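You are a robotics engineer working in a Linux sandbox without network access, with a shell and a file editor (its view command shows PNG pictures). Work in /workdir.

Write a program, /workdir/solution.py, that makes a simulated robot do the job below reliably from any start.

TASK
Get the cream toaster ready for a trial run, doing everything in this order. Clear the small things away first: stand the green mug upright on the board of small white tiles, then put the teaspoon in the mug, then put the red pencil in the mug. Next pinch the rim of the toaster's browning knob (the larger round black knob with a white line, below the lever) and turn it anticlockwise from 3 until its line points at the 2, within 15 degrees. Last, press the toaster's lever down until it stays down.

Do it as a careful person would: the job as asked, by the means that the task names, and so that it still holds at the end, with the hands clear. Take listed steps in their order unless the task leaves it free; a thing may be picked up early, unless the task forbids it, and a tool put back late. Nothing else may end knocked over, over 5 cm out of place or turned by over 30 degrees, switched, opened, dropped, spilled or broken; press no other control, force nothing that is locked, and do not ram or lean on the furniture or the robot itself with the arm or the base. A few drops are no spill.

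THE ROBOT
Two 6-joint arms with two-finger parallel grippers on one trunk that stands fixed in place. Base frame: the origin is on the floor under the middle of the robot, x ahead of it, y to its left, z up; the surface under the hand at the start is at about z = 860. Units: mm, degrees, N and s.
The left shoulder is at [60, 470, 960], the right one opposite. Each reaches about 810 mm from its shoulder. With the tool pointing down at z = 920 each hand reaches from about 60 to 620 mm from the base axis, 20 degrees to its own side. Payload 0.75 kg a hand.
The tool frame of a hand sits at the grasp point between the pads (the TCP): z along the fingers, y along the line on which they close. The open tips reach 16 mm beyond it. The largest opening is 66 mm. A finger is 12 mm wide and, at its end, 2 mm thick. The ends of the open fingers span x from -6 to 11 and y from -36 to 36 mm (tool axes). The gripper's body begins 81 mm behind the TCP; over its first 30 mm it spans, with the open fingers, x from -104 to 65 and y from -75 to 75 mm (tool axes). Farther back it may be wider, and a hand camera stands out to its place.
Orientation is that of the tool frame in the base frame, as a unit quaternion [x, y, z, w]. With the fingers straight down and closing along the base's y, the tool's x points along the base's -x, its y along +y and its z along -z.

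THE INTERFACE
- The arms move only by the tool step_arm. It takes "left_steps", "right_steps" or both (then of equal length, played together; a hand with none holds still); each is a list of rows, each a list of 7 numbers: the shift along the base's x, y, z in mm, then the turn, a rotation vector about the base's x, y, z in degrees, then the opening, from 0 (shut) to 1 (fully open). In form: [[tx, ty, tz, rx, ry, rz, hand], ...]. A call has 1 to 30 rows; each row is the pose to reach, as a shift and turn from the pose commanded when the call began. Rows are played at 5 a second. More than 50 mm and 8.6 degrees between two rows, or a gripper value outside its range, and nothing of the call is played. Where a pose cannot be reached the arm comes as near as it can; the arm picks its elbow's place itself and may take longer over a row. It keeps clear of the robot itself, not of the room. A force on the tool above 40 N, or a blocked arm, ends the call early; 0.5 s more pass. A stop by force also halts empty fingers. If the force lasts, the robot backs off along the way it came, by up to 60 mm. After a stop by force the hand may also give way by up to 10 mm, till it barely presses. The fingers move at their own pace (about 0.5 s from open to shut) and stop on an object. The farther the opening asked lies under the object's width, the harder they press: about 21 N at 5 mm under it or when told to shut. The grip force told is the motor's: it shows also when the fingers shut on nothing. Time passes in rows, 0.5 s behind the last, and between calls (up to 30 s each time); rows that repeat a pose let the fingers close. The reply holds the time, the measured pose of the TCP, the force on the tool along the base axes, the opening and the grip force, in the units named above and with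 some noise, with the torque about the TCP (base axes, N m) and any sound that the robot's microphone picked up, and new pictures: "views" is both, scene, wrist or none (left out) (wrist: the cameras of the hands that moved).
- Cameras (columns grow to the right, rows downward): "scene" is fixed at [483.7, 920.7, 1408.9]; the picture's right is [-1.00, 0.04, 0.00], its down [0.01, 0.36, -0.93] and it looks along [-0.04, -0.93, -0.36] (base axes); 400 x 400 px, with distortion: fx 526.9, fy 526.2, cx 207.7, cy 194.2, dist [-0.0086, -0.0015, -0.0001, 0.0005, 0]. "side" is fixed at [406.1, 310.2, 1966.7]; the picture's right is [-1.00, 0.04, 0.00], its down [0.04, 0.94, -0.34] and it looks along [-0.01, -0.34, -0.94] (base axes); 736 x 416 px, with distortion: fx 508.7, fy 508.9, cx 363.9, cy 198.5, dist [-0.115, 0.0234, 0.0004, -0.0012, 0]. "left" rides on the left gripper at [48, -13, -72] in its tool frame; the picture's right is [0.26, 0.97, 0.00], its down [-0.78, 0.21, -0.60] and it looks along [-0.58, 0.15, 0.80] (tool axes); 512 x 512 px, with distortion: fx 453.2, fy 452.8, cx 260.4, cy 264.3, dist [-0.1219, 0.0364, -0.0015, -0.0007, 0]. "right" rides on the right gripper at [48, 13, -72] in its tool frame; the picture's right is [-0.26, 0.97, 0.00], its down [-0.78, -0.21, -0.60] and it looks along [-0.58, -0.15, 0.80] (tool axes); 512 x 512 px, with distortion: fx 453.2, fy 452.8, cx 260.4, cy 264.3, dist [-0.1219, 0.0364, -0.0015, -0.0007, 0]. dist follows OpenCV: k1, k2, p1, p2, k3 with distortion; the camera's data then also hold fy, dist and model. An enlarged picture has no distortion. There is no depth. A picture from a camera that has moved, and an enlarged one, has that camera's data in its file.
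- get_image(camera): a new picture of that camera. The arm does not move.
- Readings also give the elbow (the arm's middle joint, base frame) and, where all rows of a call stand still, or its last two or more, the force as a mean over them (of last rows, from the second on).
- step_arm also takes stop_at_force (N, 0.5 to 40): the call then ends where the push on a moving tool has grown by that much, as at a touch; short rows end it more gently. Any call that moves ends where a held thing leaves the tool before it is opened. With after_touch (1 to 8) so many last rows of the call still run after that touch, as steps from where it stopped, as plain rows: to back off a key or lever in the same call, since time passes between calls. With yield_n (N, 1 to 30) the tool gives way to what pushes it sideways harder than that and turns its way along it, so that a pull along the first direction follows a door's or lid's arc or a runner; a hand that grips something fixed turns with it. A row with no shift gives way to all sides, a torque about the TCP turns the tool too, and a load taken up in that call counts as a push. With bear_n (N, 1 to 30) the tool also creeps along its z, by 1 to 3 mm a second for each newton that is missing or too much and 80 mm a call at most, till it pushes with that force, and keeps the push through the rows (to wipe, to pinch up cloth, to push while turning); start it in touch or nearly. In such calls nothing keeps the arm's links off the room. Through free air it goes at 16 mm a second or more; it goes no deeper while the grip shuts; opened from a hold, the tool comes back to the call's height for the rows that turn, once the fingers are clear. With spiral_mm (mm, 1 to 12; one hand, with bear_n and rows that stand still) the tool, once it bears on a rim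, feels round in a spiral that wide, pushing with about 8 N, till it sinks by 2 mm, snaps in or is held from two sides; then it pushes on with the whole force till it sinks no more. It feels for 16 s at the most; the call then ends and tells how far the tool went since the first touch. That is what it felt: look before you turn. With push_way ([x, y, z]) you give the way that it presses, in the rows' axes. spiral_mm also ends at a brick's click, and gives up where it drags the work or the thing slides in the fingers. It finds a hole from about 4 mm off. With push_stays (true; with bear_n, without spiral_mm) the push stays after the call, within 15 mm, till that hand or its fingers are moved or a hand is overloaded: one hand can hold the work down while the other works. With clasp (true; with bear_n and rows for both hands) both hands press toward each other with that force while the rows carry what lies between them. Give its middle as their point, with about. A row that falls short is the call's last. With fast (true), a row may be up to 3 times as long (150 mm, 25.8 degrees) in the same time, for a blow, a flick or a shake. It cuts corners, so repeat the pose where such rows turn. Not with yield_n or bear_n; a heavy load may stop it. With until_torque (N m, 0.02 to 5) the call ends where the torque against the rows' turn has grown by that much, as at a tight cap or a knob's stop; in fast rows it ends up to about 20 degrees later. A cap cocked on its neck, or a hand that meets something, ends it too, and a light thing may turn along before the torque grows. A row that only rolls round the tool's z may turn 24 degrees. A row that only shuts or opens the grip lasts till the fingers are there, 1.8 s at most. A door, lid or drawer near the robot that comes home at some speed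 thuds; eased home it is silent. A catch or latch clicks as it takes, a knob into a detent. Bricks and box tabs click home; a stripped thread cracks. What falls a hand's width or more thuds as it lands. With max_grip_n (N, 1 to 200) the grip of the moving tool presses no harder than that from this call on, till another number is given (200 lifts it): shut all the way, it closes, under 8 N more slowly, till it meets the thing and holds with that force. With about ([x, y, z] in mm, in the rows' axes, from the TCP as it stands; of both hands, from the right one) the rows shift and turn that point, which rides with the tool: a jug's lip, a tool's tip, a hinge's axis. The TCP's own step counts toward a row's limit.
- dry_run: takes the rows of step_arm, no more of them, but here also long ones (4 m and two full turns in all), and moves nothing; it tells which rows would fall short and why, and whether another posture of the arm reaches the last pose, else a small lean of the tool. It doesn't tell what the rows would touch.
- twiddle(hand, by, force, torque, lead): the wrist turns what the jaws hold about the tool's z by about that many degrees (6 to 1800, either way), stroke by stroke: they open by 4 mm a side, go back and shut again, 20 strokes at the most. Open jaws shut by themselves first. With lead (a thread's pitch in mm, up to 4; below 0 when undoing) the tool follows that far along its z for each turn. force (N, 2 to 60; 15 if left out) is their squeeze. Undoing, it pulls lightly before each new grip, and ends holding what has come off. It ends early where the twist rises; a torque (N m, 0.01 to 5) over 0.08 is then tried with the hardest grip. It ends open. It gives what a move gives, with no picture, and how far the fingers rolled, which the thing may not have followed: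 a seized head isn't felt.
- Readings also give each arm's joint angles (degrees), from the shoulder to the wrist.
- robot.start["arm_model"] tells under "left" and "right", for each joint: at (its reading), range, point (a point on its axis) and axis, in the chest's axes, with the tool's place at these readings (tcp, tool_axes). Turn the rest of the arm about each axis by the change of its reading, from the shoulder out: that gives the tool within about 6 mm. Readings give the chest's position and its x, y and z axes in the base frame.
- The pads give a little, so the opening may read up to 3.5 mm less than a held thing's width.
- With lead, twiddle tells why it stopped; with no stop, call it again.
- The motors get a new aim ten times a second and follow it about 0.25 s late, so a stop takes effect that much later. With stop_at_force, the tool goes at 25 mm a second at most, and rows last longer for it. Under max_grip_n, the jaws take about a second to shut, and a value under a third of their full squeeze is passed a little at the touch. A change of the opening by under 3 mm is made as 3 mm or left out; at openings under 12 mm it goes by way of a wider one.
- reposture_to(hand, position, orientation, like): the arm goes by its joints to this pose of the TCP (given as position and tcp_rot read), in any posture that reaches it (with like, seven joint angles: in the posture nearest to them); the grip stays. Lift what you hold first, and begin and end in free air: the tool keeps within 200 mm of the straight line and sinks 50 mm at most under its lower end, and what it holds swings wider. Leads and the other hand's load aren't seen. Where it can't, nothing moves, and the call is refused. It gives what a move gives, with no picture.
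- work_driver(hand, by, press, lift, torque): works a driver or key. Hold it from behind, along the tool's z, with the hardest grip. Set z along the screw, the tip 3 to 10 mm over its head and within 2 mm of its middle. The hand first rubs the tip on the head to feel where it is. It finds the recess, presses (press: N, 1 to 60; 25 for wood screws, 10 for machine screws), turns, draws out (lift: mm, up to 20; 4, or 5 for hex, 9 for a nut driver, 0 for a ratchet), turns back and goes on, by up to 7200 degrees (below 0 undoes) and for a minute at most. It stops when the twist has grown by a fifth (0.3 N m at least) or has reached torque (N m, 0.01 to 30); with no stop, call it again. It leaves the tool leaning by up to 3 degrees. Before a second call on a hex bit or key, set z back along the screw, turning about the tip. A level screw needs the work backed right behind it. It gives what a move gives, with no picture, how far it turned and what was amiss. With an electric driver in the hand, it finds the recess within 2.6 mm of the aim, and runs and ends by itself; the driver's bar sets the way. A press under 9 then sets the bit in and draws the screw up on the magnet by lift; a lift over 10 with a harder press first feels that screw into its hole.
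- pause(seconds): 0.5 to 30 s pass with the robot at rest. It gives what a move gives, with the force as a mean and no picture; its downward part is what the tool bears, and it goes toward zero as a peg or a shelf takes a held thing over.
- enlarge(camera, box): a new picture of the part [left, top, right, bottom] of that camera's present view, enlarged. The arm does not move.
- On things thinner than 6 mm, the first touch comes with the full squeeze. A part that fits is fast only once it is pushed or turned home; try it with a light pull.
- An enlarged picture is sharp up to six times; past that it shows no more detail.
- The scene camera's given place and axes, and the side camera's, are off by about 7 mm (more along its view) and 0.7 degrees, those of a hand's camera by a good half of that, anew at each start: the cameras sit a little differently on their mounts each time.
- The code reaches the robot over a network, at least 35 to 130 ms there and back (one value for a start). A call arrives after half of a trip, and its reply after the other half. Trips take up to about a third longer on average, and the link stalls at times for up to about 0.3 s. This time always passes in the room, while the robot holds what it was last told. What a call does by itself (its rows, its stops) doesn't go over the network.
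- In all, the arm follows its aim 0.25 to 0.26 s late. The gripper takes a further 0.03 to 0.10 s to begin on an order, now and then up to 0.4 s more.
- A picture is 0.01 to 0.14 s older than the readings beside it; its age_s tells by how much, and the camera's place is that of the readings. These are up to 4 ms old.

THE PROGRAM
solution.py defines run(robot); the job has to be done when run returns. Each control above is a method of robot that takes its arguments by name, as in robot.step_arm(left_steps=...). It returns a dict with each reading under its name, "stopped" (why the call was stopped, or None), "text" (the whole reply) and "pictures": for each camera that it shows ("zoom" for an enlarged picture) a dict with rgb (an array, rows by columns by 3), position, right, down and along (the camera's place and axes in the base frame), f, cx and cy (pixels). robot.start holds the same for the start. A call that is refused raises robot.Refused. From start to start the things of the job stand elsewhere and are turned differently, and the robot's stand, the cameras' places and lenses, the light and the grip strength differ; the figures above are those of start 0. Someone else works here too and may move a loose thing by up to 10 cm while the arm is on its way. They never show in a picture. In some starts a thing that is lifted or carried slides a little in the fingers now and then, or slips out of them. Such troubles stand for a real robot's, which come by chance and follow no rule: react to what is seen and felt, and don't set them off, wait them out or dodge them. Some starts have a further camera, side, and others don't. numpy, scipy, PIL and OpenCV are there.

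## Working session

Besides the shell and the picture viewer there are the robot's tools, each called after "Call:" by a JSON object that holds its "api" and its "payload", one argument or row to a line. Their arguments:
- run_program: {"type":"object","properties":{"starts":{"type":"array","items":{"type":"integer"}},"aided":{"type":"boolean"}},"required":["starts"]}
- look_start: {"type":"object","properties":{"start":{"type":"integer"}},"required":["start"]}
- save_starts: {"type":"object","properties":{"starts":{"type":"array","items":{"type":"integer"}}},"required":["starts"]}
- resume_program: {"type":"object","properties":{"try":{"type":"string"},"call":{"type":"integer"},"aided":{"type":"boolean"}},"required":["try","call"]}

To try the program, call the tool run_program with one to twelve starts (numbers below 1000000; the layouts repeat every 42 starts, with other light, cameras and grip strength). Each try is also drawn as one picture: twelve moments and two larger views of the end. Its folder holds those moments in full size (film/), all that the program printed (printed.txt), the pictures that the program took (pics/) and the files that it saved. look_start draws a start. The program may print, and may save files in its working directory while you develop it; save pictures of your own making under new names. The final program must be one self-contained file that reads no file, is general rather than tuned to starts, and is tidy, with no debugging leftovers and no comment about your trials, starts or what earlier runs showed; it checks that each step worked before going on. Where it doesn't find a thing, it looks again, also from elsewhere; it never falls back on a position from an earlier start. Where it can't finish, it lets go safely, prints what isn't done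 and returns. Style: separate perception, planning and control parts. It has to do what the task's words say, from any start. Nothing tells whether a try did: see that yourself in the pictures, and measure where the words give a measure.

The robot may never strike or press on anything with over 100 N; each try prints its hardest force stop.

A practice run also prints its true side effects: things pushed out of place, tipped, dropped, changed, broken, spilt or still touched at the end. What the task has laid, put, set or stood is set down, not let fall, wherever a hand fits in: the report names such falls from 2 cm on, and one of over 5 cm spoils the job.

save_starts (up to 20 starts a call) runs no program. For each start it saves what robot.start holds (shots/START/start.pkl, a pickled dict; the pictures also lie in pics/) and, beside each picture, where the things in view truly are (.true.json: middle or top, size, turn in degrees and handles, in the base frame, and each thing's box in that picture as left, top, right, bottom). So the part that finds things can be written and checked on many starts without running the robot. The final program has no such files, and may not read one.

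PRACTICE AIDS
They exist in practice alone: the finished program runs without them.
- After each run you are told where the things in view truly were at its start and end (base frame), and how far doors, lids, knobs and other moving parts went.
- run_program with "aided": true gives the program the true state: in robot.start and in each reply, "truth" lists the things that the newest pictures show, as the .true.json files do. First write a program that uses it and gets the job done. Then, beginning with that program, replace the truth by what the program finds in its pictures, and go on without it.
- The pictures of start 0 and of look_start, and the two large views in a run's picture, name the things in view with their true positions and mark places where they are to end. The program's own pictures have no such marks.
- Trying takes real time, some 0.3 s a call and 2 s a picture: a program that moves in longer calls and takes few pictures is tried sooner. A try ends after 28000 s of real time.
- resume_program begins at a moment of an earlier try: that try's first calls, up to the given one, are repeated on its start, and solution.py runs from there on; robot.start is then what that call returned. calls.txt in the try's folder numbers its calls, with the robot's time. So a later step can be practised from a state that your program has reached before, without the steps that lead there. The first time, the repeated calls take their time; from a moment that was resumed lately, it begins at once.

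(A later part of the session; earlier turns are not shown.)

```bash
cd /workdir && cat src/p2_vision.py
```

```text
# ======================================================================================================
# Perception
# ======================================================================================================

def camera_pose(picture):
    pose = shift(*picture["position"])
    pose[:3, :3] = Rotation.from_matrix(np.c_[picture["right"], picture["down"], picture["along"]]).as_matrix()
    return pose


def swivelled(camera, seen, true):
    """A camera's pose, turned on the spot so that what it placed at one point comes to lie at another."""
    rotation = Rotation.align_vectors(true - origin(camera), seen - origin(camera))[0]
    return stepped(camera, np.r_[0, 0, 0, rotation.as_rotvec(degrees=True)])


def finger_corners(opening):
    """Corners of both fingers in the tool frame, with a small margin."""
    sections = ((17, -3.5, 9.5, -1.2, 3.5), (-30, -22, 21, 1, 21), (-46, -28, 31, 2, 25))
    finger = np.array([(x, opening / 2 + y, z) for z, *sides in sections for x in sides[:2] for y in sides[2:]])
    return [finger, finger * (1, -1, 1)]


class View:
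    """An undistorted picture, its camera's pose, and colour cues measured against the bench's wood.

    The list of tints gathers the wood's colour in all pictures of the same camera.
    """

    def __init__(self, picture, pose, tints, hidden=()):
        self.pose = pose
        self.focal = np.array([picture["f"], picture.get("fy", picture["f"])])
        self.centre = np.array([picture["cx"], picture["cy"]])
        matrix = np.vstack([np.c_[np.diag(self.focal), self.centre], (0, 0, 1)])
        distortion = np.array(picture.get("dist", np.zeros(5)), float)
        self.rgb = cv2.undistort(picture["rgb"], matrix, distortion).astype(np.float32)
        self.valid = (cv2.undistort(np.ones(self.rgb.shape[:2], np.float32), matrix, distortion) > 0.99).astype(np.uint8)
        for corners in hidden:
            cv2.fillConvexPoly(self.valid, cv2.convexHull(self.project(corners).astype(np.int32)), 0)
        self.cues = {**self._colour_cues(tints), "edge": self._edges()}

    def _edges(self):
        """Edges as two channels: a vector as long as the edge is clear, at twice the angle of the gradient."""
        light = np.log(cv2.GaussianBlur(self.rgb, (0, 0), 0.8) + 12)
        doubled = ((cv2.Sobel(light, -1, 1, 0) + 1j * cv2.Sobel(light, -1, 0, 1)) ** 2).mean(-1)
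        clearness = ramp(np.sqrt(np.abs(doubled)), 0.16, 0.48) * cv2.erode(self.valid, np.ones((5, 5), np.uint8))
        return np.dstack(cv2.polarToCart(clearness.astype(np.float32), np.angle(doubled).astype(np.float32)))

    def _colour_cues(self, tints):
        red, green, blue = np.moveaxis(np.log(cv2.GaussianBlur(self.rgb, (0, 0), 0.8) + 4), -1, 0)
        warmth, greenness = red - blue, green - (red + blue) / 2
        wood = (np.abs(warmth - 0.53) < 0.24) & (np.abs(greenness - 0.06) < 0.07) & (green > 4.3) & (self.valid > 0)
        enough = wood.sum() > 2000
        if enough:
            tints.append((np.median(warmth[wood]), np.median(greenness[wood])))
        tint = np.median(tints or [(0.5, 0.06)], 0)
        warmth, greenness = warmth - tint[0], greenness - tint[1]
        light = green - (np.median(green[wood]) if enough else 5.0)
        grey = ramp(-warmth, 0.08, 0.24) * ramp(greenness, 0.2, 0.1)
        white = grey * ramp(light, -0.15, 0.1)
        dent, ridge = (cv2.morphologyEx(light, kind, np.ones((11, 11), np.uint8))
                       for kind in (cv2.MORPH_BLACKHAT, cv2.MORPH_TOPHAT))
        spoon_wide = int(36 * self.focal[0] * max(-self.pose[2, 2], 0.3) / (self.eye[2] - BENCH)) | 1
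        cues = {"grey": grey,
                "slim": cv2.morphologyEx(grey, cv2.MORPH_TOPHAT, np.ones((spoon_wide, spoon_wide), np.uint8)),
                "white": white,
                "groove": ramp(dent, 0.04, 0.12) * white,
                "streak": ramp(dent + ridge, 0.08, 0.2),
                "green": ramp(greenness, 0.06, 0.22),
                "red": ramp(-greenness, 0.08, 0.25),
                "dark": ramp(-light, 0.2, 0.8),
                "seen": np.ones_like(grey)}
        return {name: (cue * self.valid).astype(np.float32) for name, cue in cues.items()}

    @property
    def eye(self):
        return origin(self.pose)

    def project(self, points):
        local = (points - self.eye) @ self.pose[:3, :3]
        return np.clip(local[..., :2] / np.maximum(local[..., 2:], 1.0), -9, 9) * self.focal + self.centre

    def pixels_per_mm(self, point):
        return self.focal[0] / norm(point - self.eye)

    def sample(self, image, points):
        """An image's values where points in space show in it; zero outside."""
        pixels = self.project(points).astype(np.float32).reshape(-1, points.shape[-2], 2)
        parts = [cv2.remap(image, pixels[i:i + 30000], None, cv2.INTER_LINEAR) for i in range(0, len(pixels), 30000)]
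        return np.concatenate(parts).reshape(points.shape[:-1])

    def trace(self, edges, strokes):
        """How well edges run along short strokes in space, each given by two successive points."""
        starts, ends = strokes[..., ::2, :], strokes[..., 1::2, :]
        x, y = np.moveaxis(self.project(ends) - self.project(starts), -1, 0)
        edge = self.sample(edges[..., 0], starts) + 1j * self.sample(edges[..., 1], starts)
        return np.abs(edge) * (1.25 * np.sin(np.angle(edge) / 2 - np.arctan2(y, x)) ** 8 - 0.25)

    def shows(self, points):
        return self.sample(self.cues["seen"], points) > 0.9


def scores(view, pattern, poses, blur=0.0, count=None):
    """How well a pattern, a list of (cue, weight, points or strokes), fits at each pose."""
    sigma = max(0.3, blur * view.pixels_per_mm(np.median(origin(poses), 0)))
    total = 0.0
    for cue, weight, points in pattern:
        image = cv2.GaussianBlur(view.cues[cue], (0, 0), sigma)
        some = points[np.random.default_rng(0).permutation(len(points))[:count]].reshape(-1, 3)
        read = view.trace if cue == "edge" else view.sample
        parts = np.array_split(poses, 1 + len(poses) * len(some) // 500000)
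        total = total + weight * np.concatenate([read(image, carry(part, some)).mean(1) for part in parts])
    return total


def search(view, pattern, area, ground, yaws, step):
    """The level pose on the ground at which a pattern fits best, and its score, found from coarse to fine.

    Without yaws, the pattern's x axis is kept turned towards the camera.
    """
    def poses(trials):
        x, y, yaw = trials.T
        return placed(x, y, ground(x, y), yaw if len(yaws) else np.degrees(np.arctan2(view.eye[1] - y, view.eye[0] - x)))

    spots = grid(np.arange(area[0], area[1] + 1e-6, step), np.arange(area[2], area[3] + 1e-6, step), [0])
    if len(spots) > 400:
        spots = spots[view.shows(carry(poses(spots), pattern[0][2][::7].reshape(-1, 3))).any(1)]
    if not len(spots):
        return None, 0.0
    trials = (spots[:, None] + grid([0], [0], yaws if len(yaws) else [0])).reshape(-1, 3)
    stride = np.array([step, step, yaws[1] - yaws[0] if len(yaws) else 0])
    around = grid(*[(-1, 0, 1) if size else (0,) for size in stride])
    count, keep = 40, 150
    while True:
        fits = scores(view, pattern, poses(trials), stride[0] / 3, count)
        best = trials[np.argsort(-fits)[:keep]]
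        if stride[0] < 0.3:
            return poses(best)[0], fits.max()
        stride = stride * 0.6
        trials = np.unique((best[:, None] + around * stride).reshape(-1, 3).round(3), axis=0)
        count, keep = count * 3, max(3, keep // 3)


def level(height):
    """A ground of one height."""
    return lambda x, y: np.full(np.shape(x), height)


def area_around(point, reach):
    return point[0] - reach, point[0] + reach, point[1] - reach, point[1] + reach


# ------------------------------------------------------------------------------------------ tile board

def find_board(view, area, _ground=None):
    points = grid(np.arange(-140, 141, 7), np.arange(-112, 113, 7), [0])
    inside = (np.abs(points[:, :2]) < np.array(BOARD_HALF) - 3).all(1)
    joints = np.vstack([grid(np.array([-0.5, 0.5]) * TILE_PITCH[0], np.arange(-84, 85, 4), [0]),
                        grid(np.arange(-112, 113, 4), np.array([-0.5, 0.5]) * TILE_PITCH[1], [0])])
    pattern = [("white", 0.5, points[inside]), ("white", -0.3, points[~inside]),
               ("groove", 0.8, joints), ("groove", -0.8, points[inside])]
    return search(view, pattern, area, level(BENCH + BOARD_HEIGHT), np.arange(0, 180, 8), 11)


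def tile_edges():
    """Points along the edges of all tiles, and the directions that lead off the tiles there."""
    half = (np.array([*TILE_PITCH, GROUT]) - GROUT) / 2
    middles = grid((-1, 0, 1), (-1, 0, 1), [0]) * (*TILE_PITCH, 0)
    sides = np.array([(1, 0, 0), (-1, 0, 0), (0, 1, 0), (0, -1, 0)], float)
    edges = [(middle + (side + side[[1, 0, 2]] * along) * half, side)
             for middle in middles for side in sides for along in np.linspace(-0.76, 0.76, 8)]
    return map(np.array, zip(*edges))


def measure_board(view, board):
    """All six freedoms of the board's pose, fitted to the edges of its tiles; None if they do not fit."""
    points, normals = tile_edges()
    blue = cv2.GaussianBlur(view.rgb[..., 2], (0, 0), 0.7) * view.valid
    white = np.percentile(view.sample(blue, carry(board, 0.8 * points)), 80)
    for reach in (16, 10, 6, 3, 2, 2):
        offsets = np.arange(-reach - 0.6, reach + 0.61, 0.2)
        lines = carry(board, points[:, None] + normals[:, None] * offsets[:, None])
        profile = view.sample(blue, lines)
        inner, outer = profile[:, :-6], profile[:, 6:]
        fall = (inner - outer) * (inner > 0.65 * white) * (outer > 0.35 * white) * view.shows(lines).all(1)[:, None]
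        rating = np.minimum(fall, 0.06 * white) * np.exp(-(offsets[3:-3] / reach) ** 2) if reach > 3 else fall
        found = fall.max(1) > 0.03 * white
        if found.sum() < 130:
            return None
        edges = lines[np.arange(len(lines)), rating.argmax(1) + 3][found]

        def misfit(step):
            eye, *seen = carry(inverse(board @ from_step(step)), np.vstack([view.eye, edges]))
            rays = np.array(seen) - eye
            hits = eye - rays * (eye[2] / rays[:, 2:])
            return np.r_[((hits - points[found]) * normals[found]).sum(1), step * reach / (60, 60, 60, 15, 15, 15)]

        fit = least_squares(misfit, np.zeros(6), loss="cauchy", f_scale=reach / 6, max_nfev=12)
        board = board @ from_step(fit.x)
    return board if (np.abs(fit.fun[:-6]) < 0.6).sum() > 125 else None


# ------------------------------------------------------------------------------------------ mug

def rings(radii, heights, count=48):
    """Points on level circles round the z axis."""
    radius, height, angle = grid(radii, heights, np.linspace(0, 2 * np.pi, count, endpoint=False)).T
    return np.c_[radius * np.cos(angle), radius * np.sin(angle), height]


def rim_pattern():
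    lip, glaze = rings((34.5, 35.5, 36.5), [MUG_HEIGHT]), rings((38, 38.7), [MUG_HEIGHT - 0.7])
    return [("green", 0.5, glaze), ("grey", -0.3, glaze), ("grey", 0.2, lip), ("green", -0.3, lip)]


def find_rim(view, mug, reach):
    """The mug's rim near a pose, even if partly hidden: the pose that fits, and the share of the lip that shows there."""
    pose, _ = search(view, rim_pattern(), area_around(origin(mug), reach), level(mug[2, 3]), (), 2)
    lip, beyond = (carry(pose, rings([radius], [MUG_HEIGHT])) for radius in (36, 39))
    blue = cv2.GaussianBlur(view.rgb[..., 2], (0, 0), 0.7)
    in_view = view.shows(lip) & view.shows(beyond)
    bright = (view.sample(blue, lip) > 1.1 * view.sample(blue, beyond)) & (view.sample(view.cues["grey"], lip) > 0.5)
    return shift(*(origin(pose) - origin(mug))) @ mug, (bright & in_view).sum() / max(in_view.sum(), 16)


def find_mug(view, area, ground):
    """An upright mug: grey inside its rim, green on the rim's outer edge and on the wall that faces the camera."""
    inside, wall = rings((10, 22, 32), [MUG_HEIGHT], 16), rings([MUG_RADIUS], np.arange(12, 90, 12), 24)
    wall = wall[wall[:, 0] > 0.4 * MUG_RADIUS]
    beside = grid([0], (-56, -48, 48, 56), np.arange(30, 100, 12))
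    body = [("grey", 0.3, inside), ("green", -0.5, inside), ("green", 0.3, wall), ("grey", -0.2, wall), ("green", -0.2, beside)]
    pose, score = search(view, body + rim_pattern(), area, ground, (), 4)
    if pose is None:
        return None, 0.0
    pose, _ = find_rim(view, pose, 4)
    return pose @ turn("z", handle_yaw(view, pose)), score


def handle_yaw(view, mug):
    """The way the handle points, from the green that shows beside the mug's body."""
    yaws = np.arange(0, 360, 5.0)
    arc = np.radians(np.arange(-70, 71, 10))
    handle = np.c_[40 + 33 * np.cos(arc), 0 * arc, 52 + 30 * np.sin(arc)]
    total = 0.0
    for aside, weight, expected in ((-3, 1, 0.5), (3, 1, 0.5), (-20, -0.5, 0), (20, -0.5, 0)):
        points = carry(mug @ turn("z", yaws), handle + (0, aside, 0))
        rays = (points - view.eye)[..., None, :]
        levels = mug[2, 3] + np.linspace(0, MUG_HEIGHT, 12)[:, None]
        crossings = view.eye + rays * (levels - view.eye[2]) / rays[..., 2:]
        beside = norm(crossings[..., :2] - origin(mug)[:2]).min(-1) > MUG_RADIUS + 2
        total = total + weight * ((view.sample(view.cues["green"], points) - expected) * beside * view.shows(points)).sum(1)
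    return yaws[total.argmax()]


# ------------------------------------------------------------------------------------------ spoon and pencil

def find_stick(stick, view, area, ground):
    """A long thin thing lying on a surface, with free surface along both its sides."""
    shape, yaws = stick.shape, np.arange(0, 360 / len(stick.likenesses), 7.5)
    along, across = grid(np.arange(shape[0, 0] - 8, shape[-1, 0] + 8.1, 2.0), np.linspace(-1, 1, 9)).T
    half, height = (np.interp(along, shape[:, 0], shape[:, column]) for column in (1, 2))
    within = (along >= shape[0, 0]) & (along <= shape[-1, 0])
    body = np.c_[along, 0.85 * across * half, height]
    beside = np.c_[along, np.sign(across) * (half + 7 * np.abs(across)), height][across != 0]
    ends = np.vstack([body[~within]] * 2)
    return search(view, [(stick.cue, 1.0, body[within]), (stick.cue, -2.0, np.vstack([beside, ends]))], area, ground, yaws, 8)


def find_spoon_on_tiles(view, area, ground):
    """The spoon by its outline alone, for its colour does not stand out on the board."""
    def strokes(*span):
        along = np.arange(*span)[:, None] + (0.0, 1.0)
        half, height = (np.interp(along, SPOON_SHAPE[:, 0], SPOON_SHAPE[:, column]) for column in (1, 2))
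        return np.vstack([np.dstack([along, side * half, height]) for side in (-1, 1)])

    pattern = [("edge", 0.5, strokes(-68, 22, 2)), ("edge", 0.5, strokes(24, 69, 1)), ("edge", -0.3, strokes(-90, -74, 2))]
    pose, score = search(view, pattern, area, level(BENCH + BOARD_HEIGHT), np.arange(0, 360, 7.5), 8)
    on_tiles = pose is not None and ground(*carry(pose, SPOON_SHAPE).T[:2]).max() > BENCH
    return (pose, score) if on_tiles else (None, 0.0)


def stick_lies_at(stick, view, pose):
    """Whether the part of a stick that is in view shows at about a pose."""
    along = np.arange(stick.shape[0, 0] + 6, stick.shape[-1, 0] - 5, 2)
    spine = np.c_[along, 0 * along, np.interp(along, stick.shape[:, 0], stick.shape[:, 2])]
    aside, yaw = grid(np.arange(-8, 8.1, 1), np.arange(-6, 6.1, 2)).T
    points = carry(pose @ placed(0, aside, 0, yaw), spine)
    return (view.sample(view.cues[stick.cue], points).sum(1) / np.maximum(view.shows(points).sum(1), 8)).max() > 0.5


def stick_droop(stick, views, poses):
    """By how much a held stick has turned in the fingers; None if it does not show.

    It is told from what differs between two views from one place, given the pose it is thought to have in each.
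    """
    before, after = views
    after.cues["change"] = ramp(np.abs(cv2.GaussianBlur(after.rgb - before.rgb, (0, 0), 1.5)).max(-1), 5, 25)
    along = np.arange(stick.pinch + 20, stick.shape[-1, 0], 3)
    spine = np.c_[along, 0 * along, np.interp(along, stick.shape[:, 0], stick.shape[:, 2])]
    pattern = [("change", 1.0, spine), ("change", -1.0, np.vstack([spine - (0, 0, 9), spine + (0, 0, 9)]))]
    droop, slide, aside = grid(np.arange(-30, 31), (-8, 0, 8), np.arange(-30, 31)).T
    trials = shift(slide, 0, aside) @ drooped(stick, droop)
    fits = np.minimum(*[scores(after, pattern, pose @ trials, 1.0) for pose in poses])
    print('   droop',droop[fits.argmax()],'slide',slide[fits.argmax()],'aside',aside[fits.argmax()],'fit %.2f'%fits.max(),'at0 %.2f'%fits[np.abs(droop)<4].max())
    return np.average(droop, weights=fits > 0.95 * fits.max()) if fits.max() > 0.3 else None


def stick_inside(view, mug, cue):
    """How clearly a line of some cue leads from the mug's floor up to its rim."""
    floor = rings((0, 10, 19, 27), [MUG_FLOOR + 4], 16)[:, None, None]
    lines = floor + (rings([32], [MUG_HEIGHT], 90)[:, None] - floor) * np.linspace(0, 1, 24)[:, None]
    points = carry(mug, lines.reshape(-1, 24, 3))
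    rays = points - view.eye
    entries = view.eye + rays * (mug[2, 3] + MUG_HEIGHT - view.eye[2]) / rays[..., 2:]
    open_to_view = (norm(entries[..., :2] - origin(mug)[:2]) < 31) & view.shows(points)
    spacing = norm(entries[:, -1] - entries[:, 0]) / 23
    covered = (view.sample(view.cues[cue], points) * open_to_view).sum(1) * spacing
    return (covered / np.maximum(open_to_view.sum(1) * spacing, 30)).max()


def bare(view, points):
    """Whether points on the bench show plain wood."""
    return view.shows(points) & (np.max([view.sample(view.cues[cue], points) for cue in ("grey", "green", "red")], 0) < 0.6)


# ------------------------------------------------------------------------------------------ toaster

def disc(depths, aside, radii):
    """Points on circles round an axis like the knob's, in the toaster's frame."""
    return rings(radii, depths, 24)[:, [2, 0, 1]] + (0, aside, KNOB_HEIGHT)


def outline(eye, corners, gap):
    """Points just inside and just outside the silhouette of a convex part, as seen from an eye."""
    middle = corners.mean(0)
    axis = (middle - eye) / norm(middle - eye)
    flat = eye + (corners - eye) * ((middle - eye) @ axis / ((corners - eye) @ axis))[:, None]
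    first = np.cross(axis, (0, 0, 1))
    angles = np.linspace(0, 2 * np.pi, 36, endpoint=False)[:, None]
    normals = (np.cos(angles) * first + np.sin(angles) * np.cross(axis, first)) / norm(first)
    rim = flat[(flat @ normals.T).argmax(0)]
    return [np.vstack([rim + sign * share * gap * normals for share in (0.3, 0.65, 1)]) for sign in (-1, 1)]


def find_toaster_top(view, area, ground):
    """The toaster roughly, by the two dark slots in its pale top."""
    points = grid(np.arange(-108, 109, 6), np.arange(-66, 67, 4), [0])
    along, aside = np.abs(points[:, :2]).T
    slots, border = (along < 80) & (np.abs(aside - 28) < 14), (along > 92) | (aside > 54)
    points += (*TOASTER_MIDDLE, TOASTER_HEIGHT)
    walls = grid(np.arange(-90, 91, 30), (-70, 70), (-90, -60, -30)) + (*TOASTER_MIDDLE, TOASTER_HEIGHT)
    pattern = [("dark", 0.6, points[slots]), ("dark", -0.9, points[border]), ("white", 0.2, points[border]),
               ("white", 0.2, walls), ("dark", -0.3, walls)]
    return search(view, pattern, area, ground, np.arange(-40, 41, 10), 10)


def find_toaster(view, area, ground):
    """The toaster, by the dark knob, button and lever slot on its pale front."""
    def slot(asides):
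        return grid([TOASTER_FACE], LEVER_ASIDE + np.array(asides), np.arange(96, 140, 3))

    knob, button = disc([1], 0, (3, 7)), disc([4], BUTTON_ASIDE, (1, 3.5))
    front = np.vstack([grid([TOASTER_FACE], (-10, 4, 56, 70), np.arange(66, 140, 8)),
                       grid([TOASTER_FACE], (24, 32, 40), np.arange(28, 62, 4))])
    rough = [("dark", 0.3, knob), ("dark", 0.2, button), ("dark", 0.3, slot((-2, 0, 2))), ("dark", -0.8, front),
             ("dark", -0.4, disc([TOASTER_FACE], BUTTON_ASIDE, (11, 14))), ("white", 0.2, front)]
    pose, score = search(view, rough, area, ground, np.arange(-40, 41, 10), 8)
    for reach in () if pose is None else (10, 4):
        eye = carry(inverse(pose), [view.eye])[0]
        parts = [(0.45, outline(eye, disc((KNOB_FRONT + 0.5, TOASTER_FACE), 0, [KNOB_RADIUS]), 2.5)),
                 (0.3, outline(eye, disc((3, TOASTER_FACE), BUTTON_ASIDE, [6.2]), 2.5)),
                 (0.25, (slot((-3, -2, -1, 1, 2, 3)), slot((-6, -5, -4, 4, 5, 6))))]
        fine = [("dark", sign * weight, points) for weight, pair in parts for sign, points in zip((1, -1), pair)]
        pose, score = search(view, fine, area_around(origin(pose), reach), ground, yaw_of(pose) + np.arange(-12, 13, 3), 2)
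    return pose, score


def knob_angle(view, toaster):
    """Where the knob's white line points, clockwise from the top; None if it does not show."""
    angle, aside, up = grid(np.arange(0, 360, 2), np.arange(-2, 2.1, 0.5), np.arange(-2, 2.1, 0.5)).T
    poses = toaster @ shift(KNOB_FRONT - 1.5, aside, KNOB_HEIGHT + up) @ turn("x", angle)
    line = grid([0], (-0.7, 0, 0.7), np.linspace(5.2, 9.8, 8))
    flanks = np.vstack([grid([0], (-2.1, 2.1), np.linspace(4.5, 9, 8)), grid([0], (-1, 0, 1), (2, 3.2))])
    light = cv2.GaussianBlur(view.rgb[..., 2], (0, 0), 0.6) * view.valid
    bright, dark = view.sample(light, carry(poses, line)).mean(1), view.sample(light, carry(poses, flanks))
    best = ((bright - 0.7 * dark.mean(1) - 0.3 * dark.max(1)) * (1 - 0.02 * (aside ** 2 + up ** 2))).argmax()
    return angle[best] if bright[best] > 1.4 * dark[best].mean() else None


def lever_drop(view, toaster):
    """How far the lever stands under its top position; None if it does not show."""
    drops = np.arange(-4, LEVER_TRAVEL + 10, 2.0)
    wings = grid((LEVER_FRONT + 4, -6, 0), LEVER_ASIDE + np.array([-13, -10, 10, 13]), (LEVER_TOP - 3, LEVER_TOP - 8))
    darkness = view.sample(view.cues["dark"], carry(toaster @ shift(z=-drops), wings)).mean(1)
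    return np.average(drops, weights=darkness ** 4) if darkness.max() > 0.5 else None


# ------------------------------------------------------------------------------------------ calibration

OFFSET_SPREAD = np.array([1.2, 0.5, 0.5, 2.5, 2.0, 2.5])
MOUNT_SPREAD = np.array([3.0, 3.0, 3.0, 0.35, 0.35, 0.35])


def calibrate(chains, sightings, board):
    """Fit each arm's joint offsets and camera mount, and the board's pose, to sightings of the board.

    A sighting is (chain, joint readings, board's pose in the camera frame). Returns the board and each misfit.
    """
    spread = np.r_[np.tile(np.r_[OFFSET_SPREAD, MOUNT_SPREAD], len(chains)), 50, 50, 10]
    groups = [[s[1:] for s in sightings if s[0] is chain] for chain in chains]

    def board_at(x):
        return board @ placed(x[-3], x[-2], 0, x[-1])

    def misfits(x):
        steps = []
        for chain, group, errors in zip(chains, groups, x[:-3].reshape(-1, 12)):
            if group:
                joints, seen = map(np.array, zip(*group))
                cameras = chain.forward(joints + errors[:6]) @ chain.nominal_mount @ from_step(errors[6:])
                steps.append(step_between(board_at(x), cameras @ seen) * (1, 1, 1, 3, 3, 3))
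        return np.vstack(steps)

    x = np.zeros(len(spread))
    for scale in (10.0, 1.5):
        x = least_squares(lambda x: np.r_[misfits(x).ravel(), 0.6 * x / spread], x, loss="cauchy", f_scale=scale,
                          x_scale=spread, max_nfev=25).x
    for chain, errors in zip(chains, x[:-3].reshape(-1, 12)):
        chain.offsets, chain.mount = errors[:6], chain.nominal_mount @ from_step(errors[6:])
    return board_at(x), norm(misfits(x))
```

```bash
cd /workdir && cat src/p3_plan.py src/p3b_grasps.py
```

```text
# ======================================================================================================
# Planning
# ======================================================================================================

UPPER_ARM = (59.55, 0.0, 300.0)
FOREARM = 300.0
HAND = 199.8
FULL_OPENING = 66.0
JOINT_LOW = np.array([-60, -75, 28, -165, 15, -168.0])
JOINT_HIGH = np.array([120, 66, 150, 165, 108, 168.0])
JOINT_EFFORT = np.array([1.0, 1.0, 0.7, 0.5, 0.5, 0.3])
UPPER_ARM_BALLS, ARM_BALLS = 4, 11
PARKED = np.array([-35, -35, 100, 0, 90, 0.0])


def finger_balls(opening):
    """Centre and radius of balls that cover both fingers, in the tool frame."""
    finger = ((0, 1, 11, 6), (0, 4, -2, 9), (-8, 9, -22, 11), (8, 9, -22, 11), (-15, 13, -46, 14), (16, 13, -46, 14))
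    return [(x, side * (opening / 2 + y), z, r) for side in (-1, 1) for x, y, z, r in finger]


class Chain:
    """Kinematics and shape of one arm, with the corrections found by calibration."""

    def __init__(self, side, mount):
        self.sign = 1 if side == "right" else -1
        self.shoulder = shift(60, -470 * self.sign, 960)
        self.nominal_mount = self.mount = mount
        self.offsets = np.zeros(6)

    def frames(self, joints):
        """Poses of the upper arm, the forearm and the tool."""
        q1, q2, q3, q4, q5, q6 = np.moveaxis(joints, -1, 0)
        upper = self.shoulder @ turn("z", self.sign * q1) @ turn("y", q2)
        fore = upper @ shift(*UPPER_ARM) @ turn("y", q3 - 90)
        wrist = fore @ shift(FOREARM) @ turn("x", self.sign * q4) @ turn("y", q5) @ turn("x", self.sign * q6)
        return upper, fore, wrist @ shift(HAND) @ turn("y", 90.0)

    def forward(self, joints):
        return self.frames(joints)[2]

    def solve(self, pose):
        """Joint angles for tool poses, elbow up and wrist unflipped; NaN where a pose is too far."""
        x, y, z = np.moveaxis(origin(pose) - HAND * pose[..., :3, 2] - origin(self.shoulder), -1, 0)
        radius, length = np.hypot(x, y), np.hypot(UPPER_ARM[0], UPPER_ARM[2])
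        span = np.hypot(radius, z)
        with np.errstate(invalid="ignore"):
            rise = np.arctan2(z, radius) + np.arccos((length ** 2 + span ** 2 - FOREARM ** 2) / (2 * length * span))
        azimuth = np.degrees(np.arctan2(y, x))
        lean = np.degrees(np.arctan2(UPPER_ARM[2], UPPER_ARM[0]) - rise)
        dip = np.degrees(np.arctan2(length * np.sin(rise) - z, radius - length * np.cos(rise)))
        rest = turn("y", -dip) @ turn("z", -azimuth) @ pose @ turn("y", -90.0)
        twist = np.degrees(np.arctan2(rest[..., 1, 0], -rest[..., 2, 0]))
        bend = np.degrees(np.arccos(np.clip(rest[..., 0, 0], -1, 1)))
        roll = np.degrees(np.arctan2(rest[..., 0, 1], rest[..., 0, 2]))
        return np.stack([self.sign * azimuth, lean, dip - lean + 90, self.sign * twist, bend, self.sign * roll], -1)

    def balls(self, joints, opening, load=()):
        """Centres and radii of balls that cover the arm, and which of them may come down to the bench."""
        body = [(x, y, -88, 17) for x in (-11, 13) for y in (-62, -37, -12, 12, 37, 62)]
        body += [(57, 13 * self.sign, -81, 14), (35, 13 * self.sign, -88, 9), (-62, 0, -122, 20)]
        body += [(-87, y, -113, 25) for y in (-8, 8)] + [(0, 0, -120, 32), (0, 0, -160, 35), (0, 0, -200, 38)]
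        low = finger_balls(opening) + list(load)
        parts = [grid([0], [0], np.linspace(100, 300, UPPER_ARM_BALLS), [45]),
                 grid(np.linspace(0, 270, ARM_BALLS - UPPER_ARM_BALLS), [0], [0], [34]), np.array(body + low, float)]
        centres = np.concatenate([carry(frame, part[:, :3]) for frame, part in zip(self.frames(joints), parts)], -2)
        radii = np.vstack(parts)[:, 3]
        return centres, radii, np.arange(len(radii)) >= len(radii) - len(low)

    def gravity(self, joints):
        """Rough torques of the arm's own weight about its joints, in N m."""
        upper, fore, tool = self.frames(joints)
        elbow, wrist = origin(fore), origin(tool) - HAND * tool[:3, 2]
        masses = ((0.79, carry(upper, [(21, 0, 226)])[0]), (0.74, carry(fore, [(188, 0, 0)])[0]),
                  (0.96, carry(tool, [(-17, 0, -100)])[0]))
        bend = (fore @ turn("x", self.sign * joints[3]))[:3, 1]
        hinges = ((origin(upper), upper[:3, 1], 0), (elbow, upper[:3, 1], 1), (wrist, self.sign * fore[:3, 0], 2),
                  (wrist, bend, 2))
        torques = [sum(np.cross(at - pivot, (0, 0, -9.81e-3 * mass)) @ axis for mass, at in masses[first:])
                   for pivot, axis, first in hinges]
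        return np.array([0, *torques, 0])


def within_limits(joints):
    return ((joints >= JOINT_LOW) & (joints <= JOINT_HIGH)).all(-1)


def effort(start, end):
    return norm((end - start) * JOINT_EFFORT)


class Block:
    """An upright box with rounded corners, from the bench up to a height; with no sides left, a cylinder."""

    def __init__(self, pose, half, top, rounding=0.0):
        self.to_local, self.half, self.top, self.rounding = inverse(pose), np.array(half) - rounding, top, rounding

    def distance(self, points):
        beyond = np.abs(carry(self.to_local, points)[..., :2]) - self.half
        aside = norm(np.maximum(beyond, 0)) + np.minimum(beyond.max(-1), 0) - self.rounding
        above = points[..., 2] - self.top
        return np.hypot(np.maximum(aside, 0), np.maximum(above, 0)) + np.minimum(np.maximum(aside, above), 0)


class Room:
    """What an arm has to keep clear of: named blocks, and a floor that lies above the low things."""

    def __init__(self, blocks, floor):
        self.blocks, self.floor = blocks, floor

    def without(self, *names, floor=None):
        return Room({name: block for name, block in self.blocks.items() if name not in names}, floor or self.floor)

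    def distance(self, points):
        return np.min([block.distance(points) for block in self.blocks.values()], 0)

    def clearance(self, chain, joints, opening, load=(), reaching=False):
        """Least distance to anything; when reaching, the fingers and their load may go below the floor."""
        centres, radii, low = chain.balls(joints, opening, load)
        gaps = np.where(low & reaching, np.inf, centres[..., 2] - self.floor)
        gaps[..., :UPPER_ARM_BALLS] = np.inf
        from_column = norm(centres[..., ARM_BALLS:, :2] - origin(chain.shoulder)[:2]) - 90
        gaps[..., ARM_BALLS:] = np.minimum(gaps[..., ARM_BALLS:], from_column)
        return (np.minimum(gaps, self.distance(centres)) - radii).min(-1)

    def hides(self, eyes, points):
        """For each eye and each of a thing's points, whether a block other than that thing's own lies between them."""
        lines = points[:, None] + (eyes[:, None, None] - points[:, None]) * np.linspace(0.08, 0.8, 10)[:, None]
        others = [block for block in self.blocks.values() if block.distance(points.mean(0)[None])[0] > 0]
        return np.any([block.distance(lines).min(-1) < 5 for block in others], 0)


def room_around(chain, poses, contents):
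    """The room around an arm, with the other arm parked; until the tall things are found, it stays above them all."""
    idle = shift(60, 470 * chain.sign) @ turn("z", -chain.sign * PARKED[0])
    blocks = {"arm": Block(idle @ shift(80), (230, 95), 2000, 80)}
    if "board" in poses:
        blocks["board"] = Block(poses["board"], BOARD_HALF, BENCH + BOARD_HEIGHT)
    if "toaster" in poses:
        blocks["toaster"] = Block(poses["toaster"] @ shift(*TOASTER_MIDDLE), TOASTER_HALF, BENCH + TOASTER_HEIGHT, 30)
        blocks["knobs"] = Block(poses["toaster"] @ shift(2, 28), (7, 40), BENCH + KNOB_HEIGHT + KNOB_RADIUS)
        blocks["lever"] = Block(poses["toaster"] @ shift(0, LEVER_ASIDE), (-LEVER_FRONT, 17), BENCH + LEVER_TOP)
    if "mug" in poses:
        rim = poses["mug"][2, 3] + MUG_HEIGHT
        blocks["mug"] = Block(poses["mug"], (MUG_RADIUS,) * 2, rim, MUG_RADIUS)
        blocks["handle"] = Block(poses["mug"] @ shift(55), (MUG_HANDLE - 55, 7), rim - 8)
        if contents:
            jutting = 1.8 * max(STICKS[name].half for name in contents) - MUG_HEIGHT
            blocks["contents"] = Block(poses["mug"], (MUG_RADIUS + jutting / 2,) * 2, rim + jutting, MUG_RADIUS + jutting / 2)
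    unknown = TOASTER_HEIGHT if "toaster" not in poses else BOARD_HEIGHT + MUG_HEIGHT if "mug" not in poses else CLUTTER
    return Room(blocks, BENCH + unknown)


def plan_route(chain, room, start, goal, opening, load=(), margin=18.0):
    """Corners of a path through joint space that keeps clear of the room."""
    if np.isnan(goal).any():
        raise Setback("the goal is out of the arm's reach")
    ends = room.clearance(chain, np.array([start, goal]), opening, load)

    def clear(corners):
        path = np.vstack([np.linspace(a, b, 2 + int(effort(a, b) / 2.5)) for a, b in zip(corners, corners[1:])])
        needed = np.minimum(margin, np.minimum(ends[0] + effort(start, path), ends[1] + effort(goal, path)) - 4)
        return (room.clearance(chain, path, opening, load) >= needed).all()

    if clear([start, goal]):
        return np.array([start, goal])
    rng = np.random.default_rng(0)
    for shares, spread in (([0.5], 12), ([0.5], 25), ([0.1, 0.9], 15), ([0.1, 0.9], 30)):
        middles = start + np.array(shares)[:, None] * (goal - start)
        vias = middles + rng.normal((0, -spread / 2, 0, 0, 0, 0), spread, (300, len(shares), 6))
        vias = vias[within_limits(vias).all(1)]
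        vias = vias[(room.clearance(chain, vias, opening, load) > margin).all(1)]
        routes = [np.vstack([start, via, goal]) for via in vias]
        for route in sorted(routes, key=lambda route: effort(route[:-1], route[1:]).sum())[:60]:
            if clear(route):
                return route
    raise Setback("no free path for the arm")


def plan_line(chain, start, end, pitch=8.0):
    """Joint angles along the straight way between two tool poses."""
    step = step_between(start, end)
    count = 2 + int(max(norm(step[:3]), 3 * norm(step[3:])) / pitch)
    path = chain.solve(np.array([stepped(start, step * share) for share in np.linspace(0, 1, count)]))
    if not (np.abs(np.diff(path, axis=0)) < 20).all():
        raise Setback("the arm cannot follow a straight line there")
    return path


def eased(chain, corners, speed):
    """Postures, one for each row, along the corners of a joint path; the pace eases in and out."""
    fine = np.vstack([np.linspace(a, b, 8, endpoint=False) for a, b in zip(corners, corners[1:])] + [corners[-1]])
    lengths = np.maximum(norm(np.diff(origin(chain.forward(fine)), axis=0)), 4 * np.abs(np.diff(fine, axis=0)).max(1))
    marks = np.r_[0, np.cumsum(lengths)]
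    shares = np.linspace(0, 1, 2 + int(1.3 * marks[-1] * 5 / speed))[1:]
    ways = marks[-1] * (shares - 0.6 * np.sin(2 * np.pi * shares) / (2 * np.pi))
    return np.stack([np.interp(ways, marks, column) for column in fine.T], 1)


def viewpoints(chain, room, points, wish):
    """Postures that show some points, and how far each falls short of the wish (distance, elevation, azimuths)."""
    target, (distance, elevation, azimuths) = points.mean(0), wish
    spans = ((0.85 * distance, distance + 220), (max(10, elevation - 35), min(88, elevation + 25)), azimuths,
             (0, 360), (-20, 2), (-10, 10))
    rng = np.random.default_rng(int(1000 * np.abs(target).sum()))
    far, steep, azimuth, roll, raised, aside = (rng.uniform(*span, 20000) for span in spans)
    cameras = shift(*target) @ pointing(azimuth, steep, roll) @ shift(z=-far) @ turn("x", raised) @ turn("y", aside)
    joints = chain.solve(cameras @ inverse(chain.mount))
    good = np.flatnonzero(within_limits(joints))[:2000]
    good = good[room.clearance(chain, joints[good], FULL_OPENING) > 22]

    rays = carry(inverse(cameras[good]), points)
    rays /= norm(rays)[..., None]
    balls = np.array(finger_balls(FULL_OPENING))
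    centres = carry(inverse(chain.mount), balls[:, :3])
    covered = (rays @ centres.T > np.sqrt(norm(centres) ** 2 - (balls[:, 3] + 3) ** 2)).any(-1)
    outside = np.abs(rays[..., :2]).max(-1) > 0.5 * rays[..., 2]
    lost = (covered | outside | room.hides(origin(cameras[good]), points)).mean(1)
    stretch = np.maximum(58 - joints[good, 2], 0)
    off_wish = 0.4 * np.abs(far[good] - distance) + 1.2 * np.abs(steep[good] - elevation)
    return joints[good], off_wish + 400 * lost + stretch ** 2 / 3


def plan_glance(chain, point):
    """The parked posture, with the wrist turned so that the camera shows a point between the open fingers."""
    joints = PARKED + grid([0], [0], [0], np.arange(-40, 41, 4), [15], np.arange(-160, 161, 4))
    rays = carry(inverse(chain.forward(joints) @ chain.mount), [point])[:, 0]
    return joints[norm(rays / norm(rays)[:, None] - (0, 0.15, 0.99)).argmin()]


def most_telling(chain, candidates, taken, board):
    """How much a sighting of the board from each candidate posture would add to the calibration."""
    joints = np.vstack([candidates, *taken])

    def seen(errors):
        cameras = chain.forward(joints + errors[:6]) @ chain.mount @ from_step(errors[6:12])
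        return inverse(cameras) @ board @ placed(*errors[12:14], 0, errors[14])

    spread = np.r_[OFFSET_SPREAD, MOUNT_SPREAD, 10, 10, 2]
    slopes = np.stack([step_between(seen(0 * spread), seen(error)) * (1, 1, 1, 3, 3, 3) for error in np.diag(spread)], -1)
    news = np.swapaxes(slopes, 1, 2) @ slopes / 0.6 ** 2
    return np.linalg.slogdet(np.eye(len(spread)) + news[len(candidates):].sum(0) + news[:len(candidates)])[1]



# ------------------------------------------------------------------------------------------ holds

DOWN = turn("y", 180.0)
FROM_TIPS = shift(-3, 0, -16)       # leads from the middle of the fingers' ends to the TCP
UNDER_RIM = shift(MUG_RADIUS - MUG_WALL / 2, 0, MUG_HEIGHT - 8)
RIM_OPENING, STICK_OPENING, KNOB_OPENING = 32.0, 36.0, 42.0
CARRY_HEIGHT = BENCH + CLUTTER + 20
RELAY_COST = 70.0                   # a stick is laid down on the way if the direct plan costs more
RAKE_COST = 120.0                   # and it is first drawn into the open if that saves more than this
RAKE_LENGTH = 80.0
STICK_LIFT = 70.0
INSIDE_MUG = 56.0                   # from this height over the mug's floor, a stick goes straight down

Plan = namedtuple("Plan", "cost hold stations")     # the tool's pose in a thing's frame, and that thing's poses


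def strain(chain, room, poses, opening, load=()):
    """Cost of sequences of tool poses: it grows near obstacles, joint limits and full stretch; infinite beyond them."""
    joints = chain.solve(poses)
    slack = np.minimum(joints - JOINT_LOW, JOINT_HIGH - joints).min((-2, -1))
    cost, fits = np.full(slack.shape, np.inf), slack > 0
    gap = room.clearance(chain, joints[fits], opening, load, reaching=True).min(-1)
    way = effort(joints[fits][:, :-1], joints[fits][:, 1:]).sum(-1)
    stretch = np.maximum(54 - joints[fits][..., 2].min(-1), 0)
    tight = 200 / np.maximum(gap, 3) + 80 / (slack[fits] + 3) + stretch ** 2 / 8 + np.maximum(stretch - 12, 0) ** 2
    cost[fits] = np.where(gap > 3, tight + way / 15, np.inf)
    return cost


def cheapest(costs):
    index = np.unravel_index(costs.argmin(), costs.shape)
    return costs[index], *index


def hovering(pose):
    """Where the hand waits above a tool pose, with that place in its camera's view."""
    return raised(backed(pose, 30), 28)


def from_above(poses, short=8):
    """The way down to each tool pose, ending a little short of it."""
    return np.stack([hovering(poses), raised(poses, 28), raised(poses, short)], -3)


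def rim_holds(on_wall, side, tilt):
    """One finger inside the mug and one outside, at frames on its wall; the hand tilts along the wall."""
    on_rim = on_wall @ shift(-(tilt / 28) ** 2) @ turn("z", side) @ DOWN
    return on_rim @ shift(tilt / 5.5, 0, 10 - np.abs(tilt) / 10) @ turn("y", tilt) @ FROM_TIPS


def plan_mug_move(chain, room, mug, goal):
    """Pinch the mug's wall at the rim and carry it low to a goal.

    To reach far, the hand tilts along the wall; beyond that it leans across it, and the mug leans along at first.
    """
    around, side, tilt, lean = grid(np.arange(45, 316, 10), (-90, 90), np.arange(-60, 61, 6), np.arange(0, 57, 8)).T
    on_wall = turn("z", around) @ UNDER_RIM
    holds = rim_holds(on_wall, side, tilt)
    shares = np.array([0, 0, 0.25, 0.5, 0.75, 1, 1])
    leaning = on_wall[:, None] @ turn("y", lean[:, None] * ramp(shares, 0.7, 0)) @ inverse(on_wall)[:, None]
    awkward = (tilt / 9) ** 2 + 4 * np.maximum(np.abs(tilt) - 48, 0) + lean + 5 * np.maximum(lean - 36, 0)
    picking = strain(chain, room, from_above(mug @ leaning[:, 0] @ holds, 0), RIM_OPENING) + awkward
    some = np.argsort(picking)[:100]

    drawn = np.outer(lean[some] > 0, [0, 0.1, 0, 0, 0, 0, 0])       # a far mug comes nearer as it rises
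    x, y, _ = np.moveaxis(origin(mug) + (shares + drawn)[:, None, :, None] * (goal - origin(mug)), -1, 0)
    z = np.r_[mug[2, 3], [CARRY_HEIGHT] * 5, goal[2]]
    stations = placed(x, y, z, yaw_of(mug) + np.arange(-120, 121, 10)[:, None] * shares) @ leaning[some, None]
    outline = np.vstack([rings([MUG_RADIUS], (10, 90), 12), (MUG_HANDLE, 0, 50)])
    around_mug = room.without("handle", "board")
    gaps = around_mug.distance(carry(stations, outline)).min((-2, -1))
    brushing = 8 * np.maximum(min(around_mug.distance(carry(mug, outline)).min(), 20) - gaps, 0)
    carrying = strain(chain, room.without("handle"), stations @ holds[some, None, None], RIM_OPENING)
    cost, hold, way = cheapest(picking[some, None] + carrying + brushing)
    return Plan(cost, holds[some[hold]], stations[hold, way])


def stick_holds(pinch, rolls=(0,), cants=(0,)):
    """Fingertips on the surface, across a stick; unrolled, the hand's camera looks towards its front end.

    The hand tilts along the stick and cants across it. Returns the holds and how awkward each is.
    """
    roll, tilt, cant = grid(rolls, np.arange(-40, 41, 10), cants).T
    low_corner = 5 * np.abs(np.sin(np.radians(tilt))) + STICK_OPENING / 2 * np.abs(np.sin(np.radians(cant)))
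    holds = shift(pinch, 0, low_corner) @ turn("x", cant) @ turn("z", roll) @ DOWN @ turn("y", tilt) @ FROM_TIPS
    return holds, (tilt / 15) ** 2 + 1.5 * np.abs(cant)


def stick_balls(stick, hold):
    """Balls that cover a held stick, in the tool frame."""
    centres = carry(inverse(hold), grid(np.linspace(-stick.half, stick.half, 8), [0], [stick.axis]))
    return np.c_[centres, np.full(len(centres), 12.0)]


def stick_picks(chain, room, stick, poses, holds):
    """Cost of taking a stick at each pose, for each of its likenesses and each hold."""
    alike = poses[..., None, :, :] @ turn("z", np.array(stick.likenesses, float))
    picks = alike[..., None, :, :] @ holds
    return strain(chain, room, np.concatenate([raised(picks, STICK_LIFT)[..., None, :, :], from_above(picks)], -3), STICK_OPENING)


def plan_insertion(chain, room, stick, hold, mug):
    """Lower a held stick, front end first, from above the mug to its floor."""
    azimuth, lean = grid(np.arange(0, 360, 10), np.arange(-20, 21, 5)).T
    heights = np.array([MUG_HEIGHT + 30, MUG_HEIGHT - 8, MUG_FLOOR + INSIDE_MUG, MUG_FLOOR])
    aside = -44 * np.tan(np.radians(lean))[:, None] * (0, 0, 1, 1)
    stations = (shift(*origin(mug)) @ turn("z", azimuth[:, None]) @ shift(aside, 0, heights)
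                @ turn("y", 90 + lean[:, None]) @ shift(-stick.half, 0, -stick.axis))
    cost, way = cheapest(strain(chain, room, stations @ hold, STICK_OPENING) + (lean / 8) ** 2)
    return Plan(cost, hold, stations[way])


def direct_costs(chain, room, stick, poses, mug):
    """Cost of bringing a stick from each pose into the mug, by likeness and hold, and the insertion for each hold."""
    holds, awkward = stick_holds(stick.pinch)
    insertions = [plan_insertion(chain, room, stick, hold, mug) for hold in holds]
    return stick_picks(chain, room, stick, poses, holds) + awkward + [plan.cost for plan in insertions], insertions


def plan_stick_move(chain, room, stick, pose, mug):
    """Take a stick so that the same hand can put it in the mug; the first station is where it lies."""
    costs, insertions = direct_costs(chain, room, stick, pose, mug)
    cost, like, hold = cheapest(costs)
    return Plan(cost, insertions[hold].hold, [pose @ turn("z", stick.likenesses[like]), *insertions[hold].stations])


def free_places(room, stick, poses):
    """Poses for a stick on the bench, between the things that are known to stand on it and clear of them."""
    corners = [origin(pose) for pose in poses.values()] + list(carry(poses["toaster"], grid((20, 250), (-40, 100), [0])))
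    sides = ConvexHull(np.array(corners)[:, :2]).equations
    x, y, yaw = grid(np.arange(*WORK_AREA[:2], 25), np.arange(*WORK_AREA[2:], 25), np.arange(0, 360, 30)).T
    places = placed(x, y, BENCH, yaw)
    points = carry(places, grid(np.linspace(-stick.half, stick.half, 7), [0], [0]))
    inside = (points[..., :2] @ sides[:, :2].T + sides[:, 2]).max((1, 2)) < 25
    return places[inside & (room.distance(points).min(1) > 25)]


def plan_stick_relay(chain, room, stick, pose, places, onward):
    """Lay a stick down at one of some places, given the cost of going on from each."""
    options = [stick_holds(pinch, (0, 180), (-20, -10, 0, 10, 20)) for pinch in (stick.pinch, -25, 8)]
    holds, awkward = map(np.concatenate, zip(*options))
    picking = stick_picks(chain, room, stick, pose, holds) + awkward
    some = np.argsort(picking.min(0))[:16]
    laying = stick_picks(chain, room, stick._replace(likenesses=(0,)), places, holds[some])
    way = norm(origin(places) - origin(pose)) / 30
    cost, place, like, hold = cheapest(picking[:, some] + laying + (onward + way)[:, None, None])
    return Plan(cost, holds[some[hold]], [pose @ turn("z", stick.likenesses[like]), places[place]])


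def plan_stick_rake(chain, room, stick, pose):
    """Draw a stick out of a tight place, with the shut fingertips slanting down behind it."""
    side, skew, pitch, roll, along, behind = grid((-90, 90), np.arange(-60, 61, 20), np.arange(35, 76, 10),
                                                  np.arange(0, 360, 45), np.arange(-50, 51, 25), (0, 5, 10)).T
    ahead = turn("z", side + skew)
    holds = shift(along) @ ahead @ shift(behind, 0, 4) @ pointing(0, pitch, roll) @ FROM_TIPS
    stations = pose @ ahead[:, None] @ shift(-np.linspace(0, RAKE_LENGTH, 3)) @ inverse(ahead)[:, None]
    drawing = stations @ holds[:, None]
    poses = np.concatenate([from_above(drawing[:, 0]), drawing, hovering(drawing[:, -1:])], 1)
    gaps = room.distance(carry(stations[:, 1:], grid(np.linspace(-stick.half, stick.half, 7), [0], [0]))).min(-1)
    awkward = np.maximum(70 - gaps, 0).sum(1) / 2 + np.abs(skew) / 5 + np.abs(along) / 5 + 3 * (10 - behind)
    cost, way = cheapest(strain(chain, room, poses, 0.0) + awkward)
    return Plan(cost, holds[way], stations[way])


def plan_knob_stroke(chain, room, toaster, by):
    """Pinch the knob's rim, coming down at a slant, and turn it clockwise by an angle."""
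    pitch, middle, roll = grid(np.arange(12, 45, 2), np.arange(-40, 41, 4), (0, 180)).T
    holds = turn("x", middle - by / 2) @ shift(TOASTER_FACE - 4 - pitch / 16) @ pointing(0, pitch, roll) @ FROM_TIPS
    stations = toaster @ shift(z=KNOB_HEIGHT) @ turn("x", np.linspace(0, by, 5))
    turning = shift(-8) @ stations @ holds[:, None]
    poses = np.concatenate([backed(turning[:, :1], 35), turning, backed(turning[:, -1:], 35)], 1)
    cost, hold = cheapest(strain(chain, room, poses, KNOB_OPENING) + (pitch / 12) ** 2)
    return Plan(cost, holds[hold], stations)


def plan_knob_turn(chain, room, toaster, by):
    """The whole turn in one stroke or, where that is a stretch, its first half."""
    whole, half = (plan_knob_stroke(chain, room, toaster, share * by) for share in (1, 0.5))
    return whole if whole.cost < half.cost + 10 else half._replace(cost=half.cost + 10)


def plan_lever_press(chain, room, toaster):
    """Push the lever's paddle straight down with the shut fingertips."""
    azimuth, pitch, roll = grid(np.arange(-30, 31, 10), np.arange(35, 66, 5), (0, 180)).T
    holds = shift(LEVER_FRONT + 12.5, 0, 5 * np.cos(np.radians(pitch))) @ pointing(azimuth, pitch, roll) @ FROM_TIPS
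    stations = toaster @ shift(0, LEVER_ASIDE, LEVER_TOP - np.array([-20, 0, LEVER_TRAVEL / 2, LEVER_TRAVEL + 5]))
    cost, hold = cheapest(strain(chain, room, stations @ holds[:, None], 0.0) + ((pitch - 52) / 8) ** 2 + (azimuth / 12) ** 2)
    return Plan(cost, holds[hold], stations)
```

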